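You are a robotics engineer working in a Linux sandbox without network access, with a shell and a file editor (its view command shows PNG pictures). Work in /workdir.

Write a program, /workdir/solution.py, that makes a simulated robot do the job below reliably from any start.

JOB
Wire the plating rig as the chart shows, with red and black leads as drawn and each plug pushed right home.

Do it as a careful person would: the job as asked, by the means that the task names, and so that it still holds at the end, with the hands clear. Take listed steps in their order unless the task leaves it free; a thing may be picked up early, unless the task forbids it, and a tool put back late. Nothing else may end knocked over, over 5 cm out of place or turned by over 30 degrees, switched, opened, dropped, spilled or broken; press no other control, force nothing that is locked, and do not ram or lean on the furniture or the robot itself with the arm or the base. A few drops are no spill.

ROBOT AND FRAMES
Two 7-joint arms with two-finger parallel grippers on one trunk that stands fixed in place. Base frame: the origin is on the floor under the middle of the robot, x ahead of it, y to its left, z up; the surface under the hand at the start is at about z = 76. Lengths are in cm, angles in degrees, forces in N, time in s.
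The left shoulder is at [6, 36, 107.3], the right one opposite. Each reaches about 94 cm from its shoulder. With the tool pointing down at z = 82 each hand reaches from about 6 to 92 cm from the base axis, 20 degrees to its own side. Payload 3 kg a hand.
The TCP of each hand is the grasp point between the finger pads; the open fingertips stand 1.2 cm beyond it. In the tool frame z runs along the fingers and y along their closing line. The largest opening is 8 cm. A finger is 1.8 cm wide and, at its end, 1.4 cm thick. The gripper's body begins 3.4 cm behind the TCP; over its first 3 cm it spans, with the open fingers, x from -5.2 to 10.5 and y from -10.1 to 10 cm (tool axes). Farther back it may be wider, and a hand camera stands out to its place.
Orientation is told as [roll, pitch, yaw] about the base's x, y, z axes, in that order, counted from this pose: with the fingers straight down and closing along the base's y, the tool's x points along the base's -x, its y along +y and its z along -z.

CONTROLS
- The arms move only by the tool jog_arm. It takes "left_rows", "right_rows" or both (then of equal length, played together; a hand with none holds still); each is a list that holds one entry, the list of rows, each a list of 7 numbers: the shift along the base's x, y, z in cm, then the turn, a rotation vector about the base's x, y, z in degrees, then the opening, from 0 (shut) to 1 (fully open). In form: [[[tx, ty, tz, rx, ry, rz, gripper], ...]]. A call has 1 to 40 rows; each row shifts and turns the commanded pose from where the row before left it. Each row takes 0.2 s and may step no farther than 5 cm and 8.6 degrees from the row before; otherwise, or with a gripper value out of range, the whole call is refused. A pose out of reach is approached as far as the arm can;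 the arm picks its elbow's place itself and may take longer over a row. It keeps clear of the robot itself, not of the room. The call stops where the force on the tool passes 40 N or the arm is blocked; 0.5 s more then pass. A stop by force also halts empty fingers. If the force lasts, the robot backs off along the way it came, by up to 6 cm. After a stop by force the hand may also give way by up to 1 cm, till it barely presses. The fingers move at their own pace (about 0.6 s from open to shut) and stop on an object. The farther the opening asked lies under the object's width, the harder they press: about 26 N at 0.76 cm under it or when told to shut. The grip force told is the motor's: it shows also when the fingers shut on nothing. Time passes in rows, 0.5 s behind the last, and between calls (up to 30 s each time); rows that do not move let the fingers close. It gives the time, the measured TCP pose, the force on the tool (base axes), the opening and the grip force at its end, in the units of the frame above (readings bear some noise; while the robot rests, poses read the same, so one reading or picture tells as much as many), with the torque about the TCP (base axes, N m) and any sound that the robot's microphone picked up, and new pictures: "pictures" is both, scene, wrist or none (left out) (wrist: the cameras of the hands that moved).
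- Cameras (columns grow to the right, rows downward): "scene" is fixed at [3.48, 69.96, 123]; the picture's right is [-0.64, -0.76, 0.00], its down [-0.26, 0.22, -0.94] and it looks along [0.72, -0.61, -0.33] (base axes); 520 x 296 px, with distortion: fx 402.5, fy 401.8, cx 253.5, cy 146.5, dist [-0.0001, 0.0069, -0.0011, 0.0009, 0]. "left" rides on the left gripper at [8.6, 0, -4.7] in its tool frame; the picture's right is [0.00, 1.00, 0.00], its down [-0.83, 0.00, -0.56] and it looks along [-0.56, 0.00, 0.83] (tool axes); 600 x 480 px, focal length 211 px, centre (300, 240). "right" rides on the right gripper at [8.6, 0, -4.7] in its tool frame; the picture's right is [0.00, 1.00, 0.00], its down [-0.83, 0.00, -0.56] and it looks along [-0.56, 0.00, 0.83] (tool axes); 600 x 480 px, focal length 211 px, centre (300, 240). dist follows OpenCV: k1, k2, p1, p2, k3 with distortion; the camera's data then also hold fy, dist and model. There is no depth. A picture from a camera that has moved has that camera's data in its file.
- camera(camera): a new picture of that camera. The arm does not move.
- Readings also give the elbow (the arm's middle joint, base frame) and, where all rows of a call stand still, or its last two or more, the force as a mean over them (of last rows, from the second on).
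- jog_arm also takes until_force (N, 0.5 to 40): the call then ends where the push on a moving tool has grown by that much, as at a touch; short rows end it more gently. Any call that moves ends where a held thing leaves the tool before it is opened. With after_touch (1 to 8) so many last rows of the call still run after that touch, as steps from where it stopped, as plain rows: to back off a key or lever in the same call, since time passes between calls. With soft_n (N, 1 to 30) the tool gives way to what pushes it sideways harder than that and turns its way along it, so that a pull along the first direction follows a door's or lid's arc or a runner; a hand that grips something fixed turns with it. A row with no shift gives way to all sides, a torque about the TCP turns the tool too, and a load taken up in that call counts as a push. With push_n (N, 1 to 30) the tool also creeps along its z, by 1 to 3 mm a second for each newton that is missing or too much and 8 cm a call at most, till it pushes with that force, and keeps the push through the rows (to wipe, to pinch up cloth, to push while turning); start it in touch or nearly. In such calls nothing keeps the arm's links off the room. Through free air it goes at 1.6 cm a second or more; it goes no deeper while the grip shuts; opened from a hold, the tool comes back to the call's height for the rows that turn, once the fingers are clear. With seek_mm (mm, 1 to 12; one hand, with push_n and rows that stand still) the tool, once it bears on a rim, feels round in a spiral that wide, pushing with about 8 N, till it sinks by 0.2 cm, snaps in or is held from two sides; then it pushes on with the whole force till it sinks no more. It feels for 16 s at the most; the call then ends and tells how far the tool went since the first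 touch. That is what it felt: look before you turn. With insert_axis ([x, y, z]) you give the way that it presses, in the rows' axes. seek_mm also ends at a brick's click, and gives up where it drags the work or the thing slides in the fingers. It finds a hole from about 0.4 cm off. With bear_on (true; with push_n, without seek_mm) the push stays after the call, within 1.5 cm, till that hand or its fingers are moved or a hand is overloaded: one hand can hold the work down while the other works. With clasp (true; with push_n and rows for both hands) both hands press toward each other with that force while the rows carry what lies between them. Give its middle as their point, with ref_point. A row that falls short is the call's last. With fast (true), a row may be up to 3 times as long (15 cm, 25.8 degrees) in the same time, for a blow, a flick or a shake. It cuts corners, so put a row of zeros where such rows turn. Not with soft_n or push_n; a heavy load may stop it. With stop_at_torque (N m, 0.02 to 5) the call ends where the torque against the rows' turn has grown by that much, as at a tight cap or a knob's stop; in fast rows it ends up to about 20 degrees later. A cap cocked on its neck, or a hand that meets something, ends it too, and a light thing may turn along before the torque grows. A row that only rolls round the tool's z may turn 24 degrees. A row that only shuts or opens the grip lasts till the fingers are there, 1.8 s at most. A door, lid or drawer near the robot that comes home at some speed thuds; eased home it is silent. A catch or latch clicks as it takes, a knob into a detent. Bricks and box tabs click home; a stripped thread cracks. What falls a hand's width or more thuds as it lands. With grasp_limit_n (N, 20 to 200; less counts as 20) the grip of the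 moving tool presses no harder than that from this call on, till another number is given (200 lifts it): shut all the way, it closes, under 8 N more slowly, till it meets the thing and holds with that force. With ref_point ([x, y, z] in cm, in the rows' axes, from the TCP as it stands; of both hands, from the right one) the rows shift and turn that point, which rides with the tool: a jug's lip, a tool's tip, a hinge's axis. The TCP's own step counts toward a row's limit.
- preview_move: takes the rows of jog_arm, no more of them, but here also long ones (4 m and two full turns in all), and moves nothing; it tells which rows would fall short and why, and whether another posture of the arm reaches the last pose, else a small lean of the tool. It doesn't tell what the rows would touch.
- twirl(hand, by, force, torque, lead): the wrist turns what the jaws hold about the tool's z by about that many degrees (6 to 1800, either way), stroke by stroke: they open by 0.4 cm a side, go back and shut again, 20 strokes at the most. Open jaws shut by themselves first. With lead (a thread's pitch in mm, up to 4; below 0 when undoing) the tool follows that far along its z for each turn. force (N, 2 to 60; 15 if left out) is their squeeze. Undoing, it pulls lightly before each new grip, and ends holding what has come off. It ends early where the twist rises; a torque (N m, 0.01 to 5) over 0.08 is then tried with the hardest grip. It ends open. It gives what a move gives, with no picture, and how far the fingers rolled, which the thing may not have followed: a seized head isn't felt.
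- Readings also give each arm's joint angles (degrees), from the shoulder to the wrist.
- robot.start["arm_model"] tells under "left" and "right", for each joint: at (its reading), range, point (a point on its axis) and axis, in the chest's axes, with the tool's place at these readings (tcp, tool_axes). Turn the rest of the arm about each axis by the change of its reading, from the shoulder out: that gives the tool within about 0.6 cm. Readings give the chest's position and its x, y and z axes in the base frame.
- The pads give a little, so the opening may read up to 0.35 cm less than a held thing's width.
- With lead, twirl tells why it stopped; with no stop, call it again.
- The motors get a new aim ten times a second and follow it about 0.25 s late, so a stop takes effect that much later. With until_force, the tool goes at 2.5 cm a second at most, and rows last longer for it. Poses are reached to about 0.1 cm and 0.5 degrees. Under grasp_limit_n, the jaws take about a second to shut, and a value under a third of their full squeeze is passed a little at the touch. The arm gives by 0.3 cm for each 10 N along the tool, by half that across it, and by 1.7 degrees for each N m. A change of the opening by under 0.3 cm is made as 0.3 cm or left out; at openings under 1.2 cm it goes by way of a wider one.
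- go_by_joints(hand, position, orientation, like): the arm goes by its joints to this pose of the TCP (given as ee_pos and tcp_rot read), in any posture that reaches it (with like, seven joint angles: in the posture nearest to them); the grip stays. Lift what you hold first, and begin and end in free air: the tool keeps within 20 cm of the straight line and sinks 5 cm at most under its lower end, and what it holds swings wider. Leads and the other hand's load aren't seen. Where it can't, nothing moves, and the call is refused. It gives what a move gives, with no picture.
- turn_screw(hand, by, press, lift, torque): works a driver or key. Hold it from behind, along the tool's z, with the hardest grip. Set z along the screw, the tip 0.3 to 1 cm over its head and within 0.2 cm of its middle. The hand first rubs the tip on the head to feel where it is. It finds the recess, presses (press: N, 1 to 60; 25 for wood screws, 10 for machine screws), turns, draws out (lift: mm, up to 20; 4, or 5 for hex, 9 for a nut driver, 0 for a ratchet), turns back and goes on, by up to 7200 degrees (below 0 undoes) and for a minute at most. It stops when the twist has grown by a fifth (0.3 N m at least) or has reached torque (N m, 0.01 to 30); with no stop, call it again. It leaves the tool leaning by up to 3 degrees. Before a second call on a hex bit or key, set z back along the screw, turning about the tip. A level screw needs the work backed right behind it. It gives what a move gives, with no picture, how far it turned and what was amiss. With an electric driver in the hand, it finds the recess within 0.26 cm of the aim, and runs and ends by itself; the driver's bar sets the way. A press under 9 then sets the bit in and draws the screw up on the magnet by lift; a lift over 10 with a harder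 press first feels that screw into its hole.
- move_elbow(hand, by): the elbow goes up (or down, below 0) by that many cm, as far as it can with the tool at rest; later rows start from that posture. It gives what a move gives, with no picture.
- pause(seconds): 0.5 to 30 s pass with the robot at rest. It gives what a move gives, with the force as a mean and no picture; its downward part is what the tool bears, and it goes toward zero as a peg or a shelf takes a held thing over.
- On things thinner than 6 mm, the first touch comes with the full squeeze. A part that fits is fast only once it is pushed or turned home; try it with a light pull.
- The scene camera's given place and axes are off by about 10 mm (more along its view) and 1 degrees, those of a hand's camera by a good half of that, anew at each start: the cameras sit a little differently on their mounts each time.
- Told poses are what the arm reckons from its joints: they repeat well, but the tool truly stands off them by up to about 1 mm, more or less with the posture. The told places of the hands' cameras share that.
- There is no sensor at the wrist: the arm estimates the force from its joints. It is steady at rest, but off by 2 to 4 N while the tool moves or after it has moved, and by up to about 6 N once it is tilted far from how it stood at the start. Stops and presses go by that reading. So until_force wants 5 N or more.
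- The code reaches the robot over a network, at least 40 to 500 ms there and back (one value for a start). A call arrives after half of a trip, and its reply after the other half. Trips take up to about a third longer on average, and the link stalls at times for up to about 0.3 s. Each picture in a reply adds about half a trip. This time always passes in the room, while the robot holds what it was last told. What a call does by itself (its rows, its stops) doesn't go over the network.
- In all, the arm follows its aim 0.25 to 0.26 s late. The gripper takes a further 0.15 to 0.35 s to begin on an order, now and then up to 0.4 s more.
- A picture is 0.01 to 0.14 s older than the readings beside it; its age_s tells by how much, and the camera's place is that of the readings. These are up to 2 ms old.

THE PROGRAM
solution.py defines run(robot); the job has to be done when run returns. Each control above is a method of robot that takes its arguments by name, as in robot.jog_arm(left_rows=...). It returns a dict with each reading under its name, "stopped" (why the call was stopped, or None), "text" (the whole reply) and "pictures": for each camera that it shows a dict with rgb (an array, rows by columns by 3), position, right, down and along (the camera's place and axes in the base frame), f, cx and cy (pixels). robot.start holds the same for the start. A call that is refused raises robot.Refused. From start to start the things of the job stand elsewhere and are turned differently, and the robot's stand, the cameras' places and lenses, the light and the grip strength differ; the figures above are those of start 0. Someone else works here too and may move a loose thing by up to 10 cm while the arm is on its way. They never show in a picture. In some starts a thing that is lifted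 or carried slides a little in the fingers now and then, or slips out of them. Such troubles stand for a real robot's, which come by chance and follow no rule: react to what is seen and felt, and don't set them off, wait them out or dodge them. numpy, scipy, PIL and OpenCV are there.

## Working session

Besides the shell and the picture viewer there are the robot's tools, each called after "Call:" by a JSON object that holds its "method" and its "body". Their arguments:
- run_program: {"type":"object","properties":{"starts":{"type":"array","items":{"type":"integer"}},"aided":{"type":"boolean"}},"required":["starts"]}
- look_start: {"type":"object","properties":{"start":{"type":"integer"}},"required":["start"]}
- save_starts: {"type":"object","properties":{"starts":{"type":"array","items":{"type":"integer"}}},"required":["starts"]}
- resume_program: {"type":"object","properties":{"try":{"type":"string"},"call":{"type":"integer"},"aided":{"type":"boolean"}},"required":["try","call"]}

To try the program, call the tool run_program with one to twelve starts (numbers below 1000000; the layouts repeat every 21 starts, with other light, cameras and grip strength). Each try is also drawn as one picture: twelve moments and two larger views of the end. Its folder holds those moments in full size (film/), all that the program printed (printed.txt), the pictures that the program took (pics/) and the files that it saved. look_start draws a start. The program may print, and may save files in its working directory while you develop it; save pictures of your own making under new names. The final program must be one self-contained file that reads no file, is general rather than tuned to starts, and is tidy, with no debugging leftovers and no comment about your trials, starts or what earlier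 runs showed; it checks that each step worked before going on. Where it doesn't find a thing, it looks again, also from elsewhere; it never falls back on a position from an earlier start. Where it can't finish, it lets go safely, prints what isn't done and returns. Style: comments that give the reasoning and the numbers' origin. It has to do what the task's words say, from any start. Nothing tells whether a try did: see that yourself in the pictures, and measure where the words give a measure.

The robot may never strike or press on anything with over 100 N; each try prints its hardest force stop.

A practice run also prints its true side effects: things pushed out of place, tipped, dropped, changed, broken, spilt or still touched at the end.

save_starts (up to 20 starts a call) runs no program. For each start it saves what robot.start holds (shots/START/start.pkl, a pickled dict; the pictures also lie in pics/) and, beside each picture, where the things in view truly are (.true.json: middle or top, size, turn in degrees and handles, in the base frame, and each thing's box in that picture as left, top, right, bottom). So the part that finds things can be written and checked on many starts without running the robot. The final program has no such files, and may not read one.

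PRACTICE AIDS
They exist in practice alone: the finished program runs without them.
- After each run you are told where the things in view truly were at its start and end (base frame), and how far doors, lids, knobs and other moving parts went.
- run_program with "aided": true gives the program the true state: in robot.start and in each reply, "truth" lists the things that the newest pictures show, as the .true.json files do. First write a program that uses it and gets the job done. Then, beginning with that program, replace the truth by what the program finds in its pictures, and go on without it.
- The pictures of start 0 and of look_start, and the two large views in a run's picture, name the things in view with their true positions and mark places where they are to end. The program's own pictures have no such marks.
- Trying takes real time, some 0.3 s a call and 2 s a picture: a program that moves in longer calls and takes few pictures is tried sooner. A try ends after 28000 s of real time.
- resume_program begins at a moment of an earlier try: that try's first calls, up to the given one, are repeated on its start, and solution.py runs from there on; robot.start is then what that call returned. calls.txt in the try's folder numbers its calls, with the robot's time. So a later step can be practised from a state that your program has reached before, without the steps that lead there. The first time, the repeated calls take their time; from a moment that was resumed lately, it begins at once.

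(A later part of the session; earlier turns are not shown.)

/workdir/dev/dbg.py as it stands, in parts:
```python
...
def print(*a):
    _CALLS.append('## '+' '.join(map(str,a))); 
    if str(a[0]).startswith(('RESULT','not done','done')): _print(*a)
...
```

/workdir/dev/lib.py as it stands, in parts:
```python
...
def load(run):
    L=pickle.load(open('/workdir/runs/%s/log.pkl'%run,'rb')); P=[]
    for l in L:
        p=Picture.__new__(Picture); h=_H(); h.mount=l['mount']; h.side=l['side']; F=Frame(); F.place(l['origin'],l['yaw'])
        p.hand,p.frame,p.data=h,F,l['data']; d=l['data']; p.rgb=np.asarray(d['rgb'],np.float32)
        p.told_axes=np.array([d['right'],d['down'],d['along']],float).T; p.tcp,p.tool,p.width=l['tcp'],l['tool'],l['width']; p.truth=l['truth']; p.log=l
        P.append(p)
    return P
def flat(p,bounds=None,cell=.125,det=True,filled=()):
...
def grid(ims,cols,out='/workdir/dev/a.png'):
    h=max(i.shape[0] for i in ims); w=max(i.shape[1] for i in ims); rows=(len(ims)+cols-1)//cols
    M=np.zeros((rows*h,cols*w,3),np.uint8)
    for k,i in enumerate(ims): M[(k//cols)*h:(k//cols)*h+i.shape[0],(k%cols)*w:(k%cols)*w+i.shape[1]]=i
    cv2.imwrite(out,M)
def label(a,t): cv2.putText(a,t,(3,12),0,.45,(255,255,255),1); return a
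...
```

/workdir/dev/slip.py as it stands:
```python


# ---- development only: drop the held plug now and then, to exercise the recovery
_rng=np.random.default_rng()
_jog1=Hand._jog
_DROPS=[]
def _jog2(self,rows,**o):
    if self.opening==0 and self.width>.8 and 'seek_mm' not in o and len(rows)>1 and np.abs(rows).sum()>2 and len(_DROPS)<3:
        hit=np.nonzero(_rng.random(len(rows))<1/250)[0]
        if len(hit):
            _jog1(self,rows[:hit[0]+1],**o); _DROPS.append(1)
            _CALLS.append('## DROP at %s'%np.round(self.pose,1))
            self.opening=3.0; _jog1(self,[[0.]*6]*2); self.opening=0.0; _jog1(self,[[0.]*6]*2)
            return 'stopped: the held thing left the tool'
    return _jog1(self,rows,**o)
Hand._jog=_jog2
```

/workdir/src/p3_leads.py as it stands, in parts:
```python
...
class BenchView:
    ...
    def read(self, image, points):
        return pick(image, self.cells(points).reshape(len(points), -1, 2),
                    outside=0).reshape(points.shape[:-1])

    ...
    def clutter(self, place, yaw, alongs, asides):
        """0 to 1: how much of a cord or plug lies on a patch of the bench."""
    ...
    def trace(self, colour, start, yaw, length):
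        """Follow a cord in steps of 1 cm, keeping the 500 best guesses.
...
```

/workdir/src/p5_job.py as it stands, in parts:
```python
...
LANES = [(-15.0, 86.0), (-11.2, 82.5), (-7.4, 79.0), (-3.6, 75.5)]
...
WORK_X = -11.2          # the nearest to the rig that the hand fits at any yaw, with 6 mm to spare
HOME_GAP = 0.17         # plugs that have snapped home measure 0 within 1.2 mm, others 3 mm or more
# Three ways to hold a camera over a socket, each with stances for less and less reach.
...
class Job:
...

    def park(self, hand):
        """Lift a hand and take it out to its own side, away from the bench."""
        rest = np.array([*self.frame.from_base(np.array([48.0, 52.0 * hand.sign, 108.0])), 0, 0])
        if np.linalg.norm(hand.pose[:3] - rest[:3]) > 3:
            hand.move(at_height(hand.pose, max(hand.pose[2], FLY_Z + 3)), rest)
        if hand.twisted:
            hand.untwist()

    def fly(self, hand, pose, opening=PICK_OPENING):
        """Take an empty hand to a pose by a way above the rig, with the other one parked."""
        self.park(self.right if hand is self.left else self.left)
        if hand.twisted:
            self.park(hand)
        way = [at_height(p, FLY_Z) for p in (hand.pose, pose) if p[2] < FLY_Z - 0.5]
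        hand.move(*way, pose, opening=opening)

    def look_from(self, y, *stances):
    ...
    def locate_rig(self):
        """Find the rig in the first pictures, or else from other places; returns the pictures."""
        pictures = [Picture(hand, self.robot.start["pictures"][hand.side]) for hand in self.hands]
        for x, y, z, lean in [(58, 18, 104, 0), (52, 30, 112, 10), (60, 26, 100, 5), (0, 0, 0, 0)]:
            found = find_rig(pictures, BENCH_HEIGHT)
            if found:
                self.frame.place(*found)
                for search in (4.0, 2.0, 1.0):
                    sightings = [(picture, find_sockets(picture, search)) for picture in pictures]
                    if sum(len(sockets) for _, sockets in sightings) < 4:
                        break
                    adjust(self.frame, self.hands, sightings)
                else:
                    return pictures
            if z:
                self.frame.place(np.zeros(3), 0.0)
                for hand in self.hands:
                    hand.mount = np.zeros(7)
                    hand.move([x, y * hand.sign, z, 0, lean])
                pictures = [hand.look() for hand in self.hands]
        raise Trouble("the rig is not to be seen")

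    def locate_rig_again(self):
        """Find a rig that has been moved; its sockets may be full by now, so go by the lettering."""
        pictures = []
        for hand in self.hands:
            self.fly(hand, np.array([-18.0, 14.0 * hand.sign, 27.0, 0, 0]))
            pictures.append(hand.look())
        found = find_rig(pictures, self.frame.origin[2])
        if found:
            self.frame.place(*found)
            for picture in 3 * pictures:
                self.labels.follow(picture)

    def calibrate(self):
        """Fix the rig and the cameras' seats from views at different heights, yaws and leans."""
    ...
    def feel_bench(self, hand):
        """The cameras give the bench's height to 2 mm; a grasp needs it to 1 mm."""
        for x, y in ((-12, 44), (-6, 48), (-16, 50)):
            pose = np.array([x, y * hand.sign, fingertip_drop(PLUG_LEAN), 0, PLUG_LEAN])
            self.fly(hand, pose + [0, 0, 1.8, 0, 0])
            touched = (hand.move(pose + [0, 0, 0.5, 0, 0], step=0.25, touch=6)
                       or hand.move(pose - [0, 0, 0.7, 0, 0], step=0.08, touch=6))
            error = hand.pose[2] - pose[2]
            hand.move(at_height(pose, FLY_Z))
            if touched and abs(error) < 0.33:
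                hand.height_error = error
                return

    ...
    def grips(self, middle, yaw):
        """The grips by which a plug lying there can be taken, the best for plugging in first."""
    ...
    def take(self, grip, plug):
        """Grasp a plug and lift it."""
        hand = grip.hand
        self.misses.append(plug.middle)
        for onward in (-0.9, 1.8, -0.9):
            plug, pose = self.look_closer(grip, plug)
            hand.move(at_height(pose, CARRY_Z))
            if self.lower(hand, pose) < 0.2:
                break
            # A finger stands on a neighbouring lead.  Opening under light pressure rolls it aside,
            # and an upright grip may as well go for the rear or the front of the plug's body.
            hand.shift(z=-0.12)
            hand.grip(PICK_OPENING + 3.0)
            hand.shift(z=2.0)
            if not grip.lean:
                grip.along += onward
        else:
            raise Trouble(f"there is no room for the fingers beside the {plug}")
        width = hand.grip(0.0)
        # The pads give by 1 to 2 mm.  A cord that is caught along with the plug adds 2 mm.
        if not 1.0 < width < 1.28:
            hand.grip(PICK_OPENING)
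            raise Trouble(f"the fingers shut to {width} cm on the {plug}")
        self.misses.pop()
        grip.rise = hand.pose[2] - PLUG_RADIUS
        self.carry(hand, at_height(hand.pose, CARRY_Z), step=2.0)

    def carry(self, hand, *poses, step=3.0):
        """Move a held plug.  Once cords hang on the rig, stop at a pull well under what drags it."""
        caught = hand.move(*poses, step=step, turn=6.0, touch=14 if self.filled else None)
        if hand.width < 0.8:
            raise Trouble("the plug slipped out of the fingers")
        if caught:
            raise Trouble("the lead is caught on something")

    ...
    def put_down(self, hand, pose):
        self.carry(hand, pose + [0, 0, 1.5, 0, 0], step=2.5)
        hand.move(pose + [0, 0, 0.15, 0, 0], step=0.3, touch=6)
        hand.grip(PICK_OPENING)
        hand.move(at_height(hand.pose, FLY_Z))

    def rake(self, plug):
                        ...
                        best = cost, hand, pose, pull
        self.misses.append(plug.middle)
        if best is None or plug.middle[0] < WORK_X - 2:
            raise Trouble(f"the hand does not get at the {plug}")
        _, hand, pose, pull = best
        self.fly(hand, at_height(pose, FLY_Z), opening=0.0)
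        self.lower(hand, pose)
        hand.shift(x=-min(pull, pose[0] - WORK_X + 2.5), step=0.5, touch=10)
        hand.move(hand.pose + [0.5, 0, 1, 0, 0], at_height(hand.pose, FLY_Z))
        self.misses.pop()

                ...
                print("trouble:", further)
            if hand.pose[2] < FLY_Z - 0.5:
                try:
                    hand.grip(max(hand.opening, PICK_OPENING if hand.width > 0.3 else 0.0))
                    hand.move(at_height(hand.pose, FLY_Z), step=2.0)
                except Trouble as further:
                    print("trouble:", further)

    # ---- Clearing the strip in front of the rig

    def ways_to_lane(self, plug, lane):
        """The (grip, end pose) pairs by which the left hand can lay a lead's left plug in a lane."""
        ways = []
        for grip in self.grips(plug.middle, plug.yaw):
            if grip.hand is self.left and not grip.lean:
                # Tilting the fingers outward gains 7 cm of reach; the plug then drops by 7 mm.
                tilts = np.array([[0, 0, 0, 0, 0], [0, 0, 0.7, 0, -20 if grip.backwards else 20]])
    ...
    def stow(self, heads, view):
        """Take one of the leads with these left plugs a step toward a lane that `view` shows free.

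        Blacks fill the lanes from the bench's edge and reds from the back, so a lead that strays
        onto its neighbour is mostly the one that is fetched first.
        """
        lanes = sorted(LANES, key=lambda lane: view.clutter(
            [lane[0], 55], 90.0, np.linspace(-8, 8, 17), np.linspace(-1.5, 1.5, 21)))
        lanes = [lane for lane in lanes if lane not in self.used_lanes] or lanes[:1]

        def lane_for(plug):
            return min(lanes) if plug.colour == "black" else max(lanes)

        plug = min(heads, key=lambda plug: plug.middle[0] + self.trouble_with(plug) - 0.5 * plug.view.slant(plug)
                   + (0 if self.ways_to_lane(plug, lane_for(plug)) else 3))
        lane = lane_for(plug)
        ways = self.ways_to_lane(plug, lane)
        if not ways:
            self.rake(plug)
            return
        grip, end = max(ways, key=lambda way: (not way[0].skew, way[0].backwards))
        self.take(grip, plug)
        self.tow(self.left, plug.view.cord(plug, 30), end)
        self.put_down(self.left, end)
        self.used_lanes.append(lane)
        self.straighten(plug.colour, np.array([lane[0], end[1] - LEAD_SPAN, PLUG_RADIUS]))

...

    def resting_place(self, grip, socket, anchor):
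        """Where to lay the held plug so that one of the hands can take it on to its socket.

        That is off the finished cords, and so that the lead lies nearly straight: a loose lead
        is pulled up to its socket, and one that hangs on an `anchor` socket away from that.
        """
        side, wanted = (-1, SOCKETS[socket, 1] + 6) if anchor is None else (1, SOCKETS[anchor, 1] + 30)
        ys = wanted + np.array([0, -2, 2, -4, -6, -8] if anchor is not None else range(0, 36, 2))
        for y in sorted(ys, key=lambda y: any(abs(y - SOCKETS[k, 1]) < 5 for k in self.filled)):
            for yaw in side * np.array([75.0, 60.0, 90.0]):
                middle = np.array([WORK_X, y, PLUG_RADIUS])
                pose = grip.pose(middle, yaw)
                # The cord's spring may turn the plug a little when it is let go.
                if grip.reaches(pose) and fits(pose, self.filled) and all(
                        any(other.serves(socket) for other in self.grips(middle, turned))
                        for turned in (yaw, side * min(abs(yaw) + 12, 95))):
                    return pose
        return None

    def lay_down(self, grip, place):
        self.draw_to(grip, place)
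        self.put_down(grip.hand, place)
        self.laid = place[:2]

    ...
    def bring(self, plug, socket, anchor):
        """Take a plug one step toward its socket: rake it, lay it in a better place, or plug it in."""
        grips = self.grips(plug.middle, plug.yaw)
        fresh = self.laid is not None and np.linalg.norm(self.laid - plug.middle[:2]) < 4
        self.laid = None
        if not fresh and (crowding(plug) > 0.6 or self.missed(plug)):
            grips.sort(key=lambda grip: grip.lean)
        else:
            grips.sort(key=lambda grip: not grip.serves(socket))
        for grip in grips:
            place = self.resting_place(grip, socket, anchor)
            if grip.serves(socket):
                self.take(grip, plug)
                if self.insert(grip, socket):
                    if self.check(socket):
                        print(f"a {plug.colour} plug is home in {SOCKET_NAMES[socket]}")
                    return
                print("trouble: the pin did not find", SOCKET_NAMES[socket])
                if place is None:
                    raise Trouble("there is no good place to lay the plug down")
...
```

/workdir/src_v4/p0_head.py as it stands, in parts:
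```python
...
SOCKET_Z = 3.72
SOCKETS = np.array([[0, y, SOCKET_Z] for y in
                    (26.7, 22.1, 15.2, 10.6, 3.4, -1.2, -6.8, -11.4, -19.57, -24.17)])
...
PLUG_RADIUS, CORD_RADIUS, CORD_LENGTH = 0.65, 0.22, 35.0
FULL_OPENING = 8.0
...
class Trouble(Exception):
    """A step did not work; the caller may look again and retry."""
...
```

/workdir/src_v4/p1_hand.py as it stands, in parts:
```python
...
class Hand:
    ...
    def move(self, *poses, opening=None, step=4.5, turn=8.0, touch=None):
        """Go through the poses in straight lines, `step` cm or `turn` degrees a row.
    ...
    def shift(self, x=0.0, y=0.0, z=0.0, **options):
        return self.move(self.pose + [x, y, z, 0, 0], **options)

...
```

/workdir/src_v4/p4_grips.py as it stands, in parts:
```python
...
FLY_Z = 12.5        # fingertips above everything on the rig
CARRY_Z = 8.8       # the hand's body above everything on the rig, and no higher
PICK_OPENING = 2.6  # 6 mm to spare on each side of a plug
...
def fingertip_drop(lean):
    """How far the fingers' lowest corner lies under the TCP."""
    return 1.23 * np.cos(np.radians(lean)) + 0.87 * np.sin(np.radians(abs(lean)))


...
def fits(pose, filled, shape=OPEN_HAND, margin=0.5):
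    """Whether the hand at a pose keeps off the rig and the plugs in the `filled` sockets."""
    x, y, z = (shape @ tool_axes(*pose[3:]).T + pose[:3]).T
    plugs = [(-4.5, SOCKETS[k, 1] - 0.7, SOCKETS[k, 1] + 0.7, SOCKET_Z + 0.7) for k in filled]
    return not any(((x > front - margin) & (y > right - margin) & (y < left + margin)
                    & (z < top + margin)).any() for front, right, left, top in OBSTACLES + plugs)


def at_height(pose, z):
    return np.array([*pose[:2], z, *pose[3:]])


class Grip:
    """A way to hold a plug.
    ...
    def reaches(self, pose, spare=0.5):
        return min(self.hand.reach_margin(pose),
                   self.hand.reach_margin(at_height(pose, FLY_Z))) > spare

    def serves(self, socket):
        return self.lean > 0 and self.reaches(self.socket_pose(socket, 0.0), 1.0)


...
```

```bash
cd /workdir; sed -n 246,262p runs/030_start405/trace.txt | cut -c1-200 | sed 's/ J\[.*//; s/stopped in row/STOP/; s/F changed by as.*//'; sed -n 470,486p runs/030_start412/trace.txt | cut -c1-200 | sed 's/ J\[.*//; s/stopped in row/STOP/; s/F changed by as.*//'; python3 - <<'E'
exec(open('/workdir/dev/lib.py').read())
import re
ims=[]
for run,line,c in (('030_start405',250,(-14,45.6)),('030_start412',478,(-10.7,33))):
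    T=open('runs/%s/trace.txt'%run).read().split('\n')
    ks=[int(l.split('#')[1]) for l in T[line-10:line+70] if l.startswith('look')][:9:2]
    P=load(run)
    for k in ks:
        a,v=flat(P[k],[(x-8,x+8) for x in c],.05,False); ims.append(label(a,'#%d'%k))
grid(ims,5)
E
```

```text
## plugs: r(-7.4,38.8) -90 s1.57 c0.00, r(-3.8,34.4) -90 s1.56 c0.32, b(-13.6,45.8) -86 s1.06 c1.00, b(-14.8,45.2) -90 s1.00 c1.00, r(-4.3,74.6) 84 s1.45 c0.00 L, r(-7.7,79.0) 90 s1.22 c0.00 L, b(-14.
## taking b(-13.6,45.8) -86 s1.06 c1.00 left lean 0 back 0 skew 0
left n11 {} -> [-13.57, 45.96, 12.39, -86.09, 0.4] w2.57 F[0.7, -1.8, 1.6] t455.3  
look left #41
left n1 {} -> [-13.37, 46.01, 8.82, -84.09, -0.2] w2.57 F[0.6, -0.8, 1.0] t457.6  
left n3 {} -> [-13.36, 46.1, 3.35, -84.09, -0.2] w2.57 F[0.6, -1.5, 1.5] t459.0  
left n7 {'until_force': 6} -> [-13.22, 46.16, 2.49, -84.09, 0.3] w2.57 F[0.5, -1.8, 1.9] t461.2 STOP 7 (left hand): 
left n1 {} -> [-13.29, 46.12, 2.48, -84.09, 0.3] w2.57 F[0.0, -0.2, 3.9] t462.2  
left n3 {} -> [-13.27, 46.11, 2.36, -83.59, 0.3] w5.58 F[0.0, -1.6, 1.1] t464.0  
left n1 {} -> [-13.34, 46.14, 4.3, -83.59, 0.3] w5.58 F[-0.1, 0.2, 1.1] t464.9  
left n3 {} -> [-13.43, 46.93, 12.57, -84.19, -0.0] w2.57 F[1.4, -1.4, -0.2] t466.3  
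look left #42
left n1 {} -> [-13.28, 47.26, 8.81, -87.99, -0.2] w2.57 F[1.0, -0.7, -0.4] t468.1  
left n3 {} -> [-13.28, 47.12, 3.27, -87.99, 0.2] w2.57 F[1.1, 0.0, 1.1] t469.4  
left n7 {'until_force': 6} -> [-13.27, 47.16, 2.48, -87.99, -0.0] w2.57 F[1.0, -0.2, 1.4] t471.7 STOP 7 (left hand): 
left n1 {} -> [-13.29, 47.18, 2.47, -87.99, -0.1] w2.57 F[0.3, -0.4, 4.6] t472.7  
left n3 {} -> [-13.28, 47.15, 2.28, -87.99, -0.1] w5.58 F[1.6, -1.1, 0.7] t474.5  
go_by_joints [-11.8, -17.8, -8.7, 136.6, -2.8, 60.6, -18.3] t956.8 None
left n9 {} -> [-6.95, 28.36, 21.93, 0.18, -0.3] w2.57 F[0.1, -1.1, -0.2] t959.8  
look left #68
## far end of 4: r(-10.6,33.1) 64 s1.34 c1.00
## taking r(-10.6,33.1) 64 s1.34 c1.00 left lean 22 back 0 skew 0
left n9 {} -> [-11.09, 32.2, 12.52, 64.22, 22.0] w2.57 F[0.4, 0.1, 0.4] t963.8  
look left #69
left n1 {} -> [-11.26, 31.94, 8.84, 61.82, 22.2] w2.57 F[0.1, 0.7, 0.2] t965.7  
left n3 {} -> [-11.13, 32.1, 3.17, 61.82, 22.1] w2.57 F[-0.1, 0.4, 0.6] t967.2  
left n7 {'until_force': 6} -> [-11.18, 32.06, 2.68, 61.82, 22.1] w2.57 F[-0.7, 0.1, 2.4] t969.3 STOP 5 (left hand): 
left n1 {} -> [-11.16, 32.05, 2.65, 61.82, 22.1] w2.57 F[-0.3, 0.4, 4.7] t970.5  
left n3 {} -> [-11.17, 32.05, 2.68, 61.82, 22.1] w5.58 F[0.0, -0.2, 0.6] t972.9  
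left n1 {} -> [-11.19, 32.09, 4.44, 61.92, 21.7] w5.58 F[0.3, 0.1, -0.4] t974.0  
left n3 {} -> [-11.25, 32.04, 12.6, 62.22, 22.1] w2.57 F[0.4, 0.1, 0.3] t975.7  
look left #70
left n1 {} -> [-11.15, 32.04, 8.9, 62.02, 22.1] w2.57 F[-0.7, -0.7, 0.8] t977.6  
left n3 {} -> [-11.2, 32.14, 3.06, 61.62, 21.8] w2.57 F[-1.4, 0.5, 1.8] t979.2  
```

View /workdir/dev/a.png

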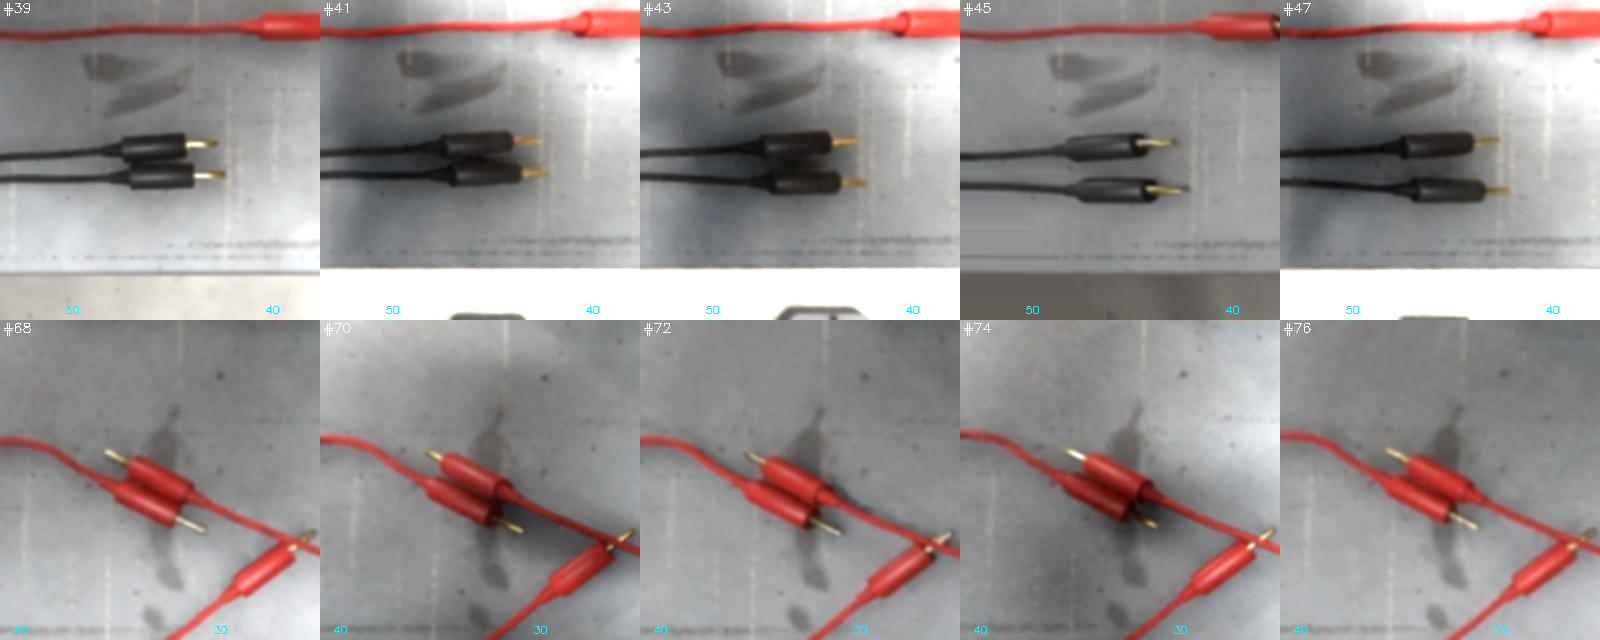

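```bash
cd /workdir; python3 - <<'E'
p='/workdir/src/p5_job.py'; s=open(p).read()
def rep(a,b):
    global s
    assert s.count(a)==1,(a,s.count(a)); s=s.replace(a,b)
rep('''    def park(self, hand):
        """Lift a hand and take it out to its own side, away from the bench."""
        rest =''','''    def rise(self, hand):
        """Lift an empty hand above the rig.  A plugged-in cord that hangs on it is shed first."""
        low = hand.pose
        if low[2] > FLY_Z - 0.5:
            return
        for opening in (FULL_OPENING, 0.0, FULL_OPENING / 2):
            if not hand.move(at_height(low, FLY_Z), touch=SNAG_FORCE if self.filled else None):
                return
            hand.move(at_height(low, max(low[2], 2.0)), step=2.0)
            hand.grip(opening)
        raise Trouble(f"a cord hangs on the {hand.side} hand")

    def park(self, hand):
        """Lift a hand and take it out to its own side, away from the bench."""
        self.rise(hand)
        rest =''')
rep('''        way = [at_height(p, FLY_Z) for p in (hand.pose, pose) if p[2] < FLY_Z - 0.5]
        hand.move(*way, pose, opening=opening)
''','''        self.rise(hand)
        way = [at_height(pose, FLY_Z)] if pose[2] < FLY_Z - 0.5 else []
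        hand.move(*way, pose, opening=opening)
''')
rep('''            hand.move(at_height(pose, FLY_Z))
            if touched''','''            self.rise(hand)
            if touched''')
rep('''        """Move a held plug.  Once cords hang on the rig, stop at a pull well under what drags it."""
        caught = hand.move(*poses, step=step, turn=6.0, touch=14 if self.filled else None)
''','''        """Move a held plug, and check that it is still there and that its lead comes along."""
        caught = hand.move(*poses, step=step, turn=6.0, touch=SNAG_FORCE if self.filled else None)
''')
rep('''        hand.grip(PICK_OPENING)
        hand.move(at_height(hand.pose, FLY_Z))

    def rake''','''        hand.grip(PICK_OPENING)
        self.rise(hand)

    def rake''')
rep('''        hand.move(hand.pose + [0.5, 0, 1, 0, 0], at_height(hand.pose, FLY_Z))
''','''        hand.shift(x=0.5, z=1.0)
        self.rise(hand)
''')
old=s[s.index('        for hand in self.hands:\n            try:\n                if hand.opening == 0'):s.index('    # ---- Clearing the strip')]
rep(old,'''        for hand in self.hands:
            try:
                if hand.opening == 0 and hand.width > 0.8:
                    # A lead that is caught goes slack as it is lowered, so go down where possible.
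                    pose = at_height(hand.pose, fingertip_drop(hand.pose[4]) + 0.3)
                    while pose[0] > WORK_X and not fits(pose, self.filled, margin=0.2):
                        pose[0] -= 0.5
                    self.carry(hand, at_height(pose, np.clip(hand.pose[2], 3.0, CARRY_Z)), step=1.5)
                    self.put_down(hand, pose)
            except Trouble as further:
                print("trouble:", further)
            try:
                if hand.pose[2] < FLY_Z - 0.5 and hand.width > 0.3:
                    hand.grip(max(hand.opening, PICK_OPENING))
                self.rise(hand)
            except Trouble as further:
                print("trouble:", further)

''')
rep('''        lanes = sorted(LANES, key=lambda lane: view.clutter(
            [lane[0], 55], 90.0, np.linspace(-8, 8, 17), np.linspace(-1.5, 1.5, 21)))
        lanes = [lane for lane in lanes if lane not in self.used_lanes] or lanes[:1]
''','''        taken = {lane: (lane in self.used_lanes) + view.clutter(
            [lane[0], 55], 90.0, np.linspace(-8, 8, 17), np.linspace(-1.5, 1.5, 21)) for lane in LANES}
        lanes = [lane for lane in LANES if taken[lane] < 0.8] or [min(LANES, key=taken.get)]
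''')
old=s[s.index('    def resting_place'):s.index('    def lay_down')]
rep(old,'''    def resting_place(self, grip, socket, anchor, keep_off):
        """Where to lay the held plug so that one of the hands can take it on to its socket.

        That is clear of the finished cords and the places to `keep_off`, and so that the lead lies
        nearly straight: a loose lead is pulled up to its socket, and one that hangs on an `anchor`
        socket away from that.
        """
        if anchor is None:
            side, ys = -1, SOCKETS[socket, 1] + np.arange(6, 42, 2)
        else:
            side, ys = 1, SOCKETS[anchor, 1] + np.array([30, 28, 32, 26, 24, 22])
        middles = [np.array([WORK_X, y, PLUG_RADIUS]) for y in ys]
        middles.sort(key=lambda middle: 2 * any(np.linalg.norm(middle - place) < 4 for place in keep_off)
                     + any(abs(middle[1] - SOCKETS[k, 1]) < 5 for k in self.filled))
        # The cord's spring may turn the plug a little when it is let go.
        for turns in ((0, -8, 12), (0,)):
            for middle in middles:
                for yaw in (75.0, 60.0, 90.0):
                    pose = grip.pose(middle, side * yaw)
                    if grip.reaches(pose) and fits(pose, self.filled) and all(
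                            any(other.serves(socket) for other in self.grips(middle, side * turned))
                            for turned in np.minimum(yaw + np.array(turns), 95)):
                        return pose
        return None

''')
rep('''        for grip in grips:
            place = self.resting_place(grip, socket, anchor)
''','''        keep_off = [other.middle for other in plug.view.plugs(self.filled)
                    if np.linalg.norm(other.middle - plug.middle) > 0.5]
        if fresh:       # laying it down in the same place again would be of no use
            keep_off.append(plug.middle)
        for grip in grips:
            place = self.resting_place(grip, socket, anchor, keep_off)
''')
rep('''HOME_GAP = 0.17 ''','''SNAG_FORCE = 13.0       # above the force reading's drift, and under the pull that drags the rig
HOME_GAP = 0.17 ''')
open(p,'w').write(s)
p='/workdir/src/p4_grips.py'; s=open(p).read()
rep('''    """Whether the hand at a pose keeps off the rig and the plugs in the `filled` sockets."""''','''    """Whether the hand at a pose keeps off the rig and what sticks out of the `filled` sockets."""''')
rep('''    plugs = [(-4.5, SOCKETS[k, 1] - 0.7, SOCKETS[k, 1] + 0.7, SOCKET_Z + 0.7) for k in filled]
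''','''    # The plug, and its stiff cord, which is still 2.5 cm above the bench at 11 cm from the rig.
    plugs = [(front, SOCKETS[k, 1] - 0.7, SOCKETS[k, 1] + 0.7, top)
             for k in filled for front, top in ((-4.5, SOCKET_Z + 0.7), (-11.0, 2.5))]
''')
open(p,'w').write(s)
E
cat > dev/rp.py <<'E'
exec(open('/workdir/dev/lib.py').read())
class R: pass
r=R(); r.start=pickle.load(open('/workdir/shots/4/start.pkl','rb'))
J=Job(r)
for x0,y0 in ((79,-7),(79,-2),(79,3),(79,8),(74,8)):
  J.frame.place([x0,y0,76.1],0); print(x0,y0)
  for filled,k,a in (((),9,None),((),8,None),((9,),7,9),((8,),5,8),((8,5),9,None),((9,7),8,None),((8,5,9),7,9),((9,7,8),5,8),((9,7,8,5),6,None),((9,7,8,5,6),3,6),((9,7,8,5,6,3),4,None),((9,7,8,5,6,3,4),0,4),((9,7,8,5,6,3,4,0),2,None),((9,7,8,5,6,3,4,0,2),1,2)):
    J.filled=set(filled); t=time.time()
    o=[J.resting_place(Grip(h,l),k,a,[]) for h in J.hands for l in (22,0)]
    print('  ',k,a,[None if p is None else (round(p[1]),int(p[3])) for p in o],'%.1fs'%(time.time()-t))
E
python3 dev/rp.py | sed 's/np.float64//g' | head -50
```

```text
79 -7
   9 None [(-15, -75), (-6, -75), (-17, -75), (-18, -75)] 0.0s
   8 None [(-13, -75), (-7, -75), (-13, -75), (-13, -75)] 0.0s
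   7 9 [(5, 75), (6, 75), (5, 75), (6, 75)] 0.0s
   5 8 [(9, 75), (10, 75), (9, 75), (10, 75)] 0.0s
   9 None [(-13, -75), (4, -75), (-13, -75), (-14, -75)] 0.0s
   8 None [(-5, -75), (-5, -75), (-5, -75), (-5, -75)] 0.0s
   7 9 [(7, 75), (6, 60), (5, 90), (6, 60)] 0.0s
   5 8 [(9, 75), (10, 75), (9, 75), (10, 75)] 0.0s
   6 None [(6, -75), (5, -75), (6, -75), (5, -75)] 0.0s
   3 6 [(22, 75), (23, 75), (22, 75), (21, 75)] 0.0s
   4 None [(18, -75), (18, -75), (18, -60), (18, -75)] 0.0s
   0 4 [(32, 75), (33, 75), (30, 60), None] 0.0s
   2 None [(34, -75), (33, -75), None, None] 0.0s
   1 2 [(44, 75), (45, 75), None, None] 0.0s
79 -2
   9 None [(-17, -75), (-12, -75), (-17, -75), (-18, -75)] 0.0s
   8 None [(-13, -75), (-11, -75), (-13, -75), (-13, -75)] 0.0s
   7 9 [(5, 75), (6, 75), (5, 75), (6, 75)] 0.0s
   5 8 [(9, 75), (10, 75), (9, 75), (10, 75)] 0.0s
   9 None [(-13, -75), (-12, -75), (-13, -75), (-14, -75)] 0.0s
   8 None [(-5, -75), (-5, -75), (-5, -75), (-5, -75)] 0.0s
   7 9 [(7, 75), (6, 60), (5, 90), (6, 60)] 0.0s
   5 8 [(9, 75), (10, 75), (9, 75), (10, 75)] 0.0s
   6 None [(6, -75), (5, -75), (6, -60), (5, -75)] 0.0s
   3 6 [(22, 75), (23, 75), (22, 75), (15, 75)] 0.0s
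   4 None [(18, -75), (18, -75), (14, -60), (14, -75)] 0.0s
   0 4 [(32, 75), (33, 75), (24, 75), None] 0.0s
   2 None [(34, -75), (33, -75), None, None] 0.0s
   1 2 [(44, 75), (45, 75), None, None] 0.0s
79 3
   9 None [(-17, -75), (-16, -75), (-17, -75), (-18, -75)] 0.0s
   8 None [(-13, -75), (-13, -75), (-13, -75), (-13, -75)] 0.0s
   7 9 [(5, 75), (6, 75), (5, 75), (6, 75)] 0.0s
   5 8 [(9, 75), (10, 75), (9, 75), (10, 75)] 0.0s
   9 None [(-13, -75), (-14, -75), (-13, -75), (-14, -75)] 0.0s
   8 None [(-5, -75), (-5, -75), (-5, -75), (-5, -75)] 0.0s
   7 9 [(7, 75), (6, 60), (5, 90), (6, 60)] 0.0s
   5 8 [(9, 75), (10, 75), (9, 75), (10, 75)] 0.0s
   6 None [(6, -75), (5, -75), (6, -60), (5, -75)] 0.0s
   3 6 [(22, 75), (23, 75), (20, 60), None] 0.0s
   4 None [(18, -75), (18, -75), None, None] 0.0s
   0 4 [(32, 75), (33, 75), None, None] 0.0s
   2 None [(34, -75), (33, -75), None, None] 0.0s
   1 2 [(44, 75), (45, 75), None, None] 0.0s
79 8
   9 None [(-17, -75), (-18, -75), (-17, -75), (-18, -75)] 0.0s
   8 None [(-13, -75), (-13, -75), (-13, -75), (-13, -75)] 0.0s
   7 9 [(5, 75), (6, 75), (5, 75), (6, 75)] 0.0s
   5 8 [(9, 75), (10, 75), (9, 75), (6, 75)] 0.0s
```

```bash
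cd /workdir; python3 - <<'E'
p='/workdir/src/p4_grips.py'; s=open(p).read()
s=s.replace("which is still 2.5 cm above the bench at 11 cm from the rig.","which is still 3 cm above the bench at 8.5 cm from the rig.").replace("(-11.0, 2.5)","(-8.5, 3.2)")
open(p,'w').write(s)
E
dev/mk.sh dev/dbg.py dev/slip.py; python3 -c "import solution"
```

```text
(no output)
```

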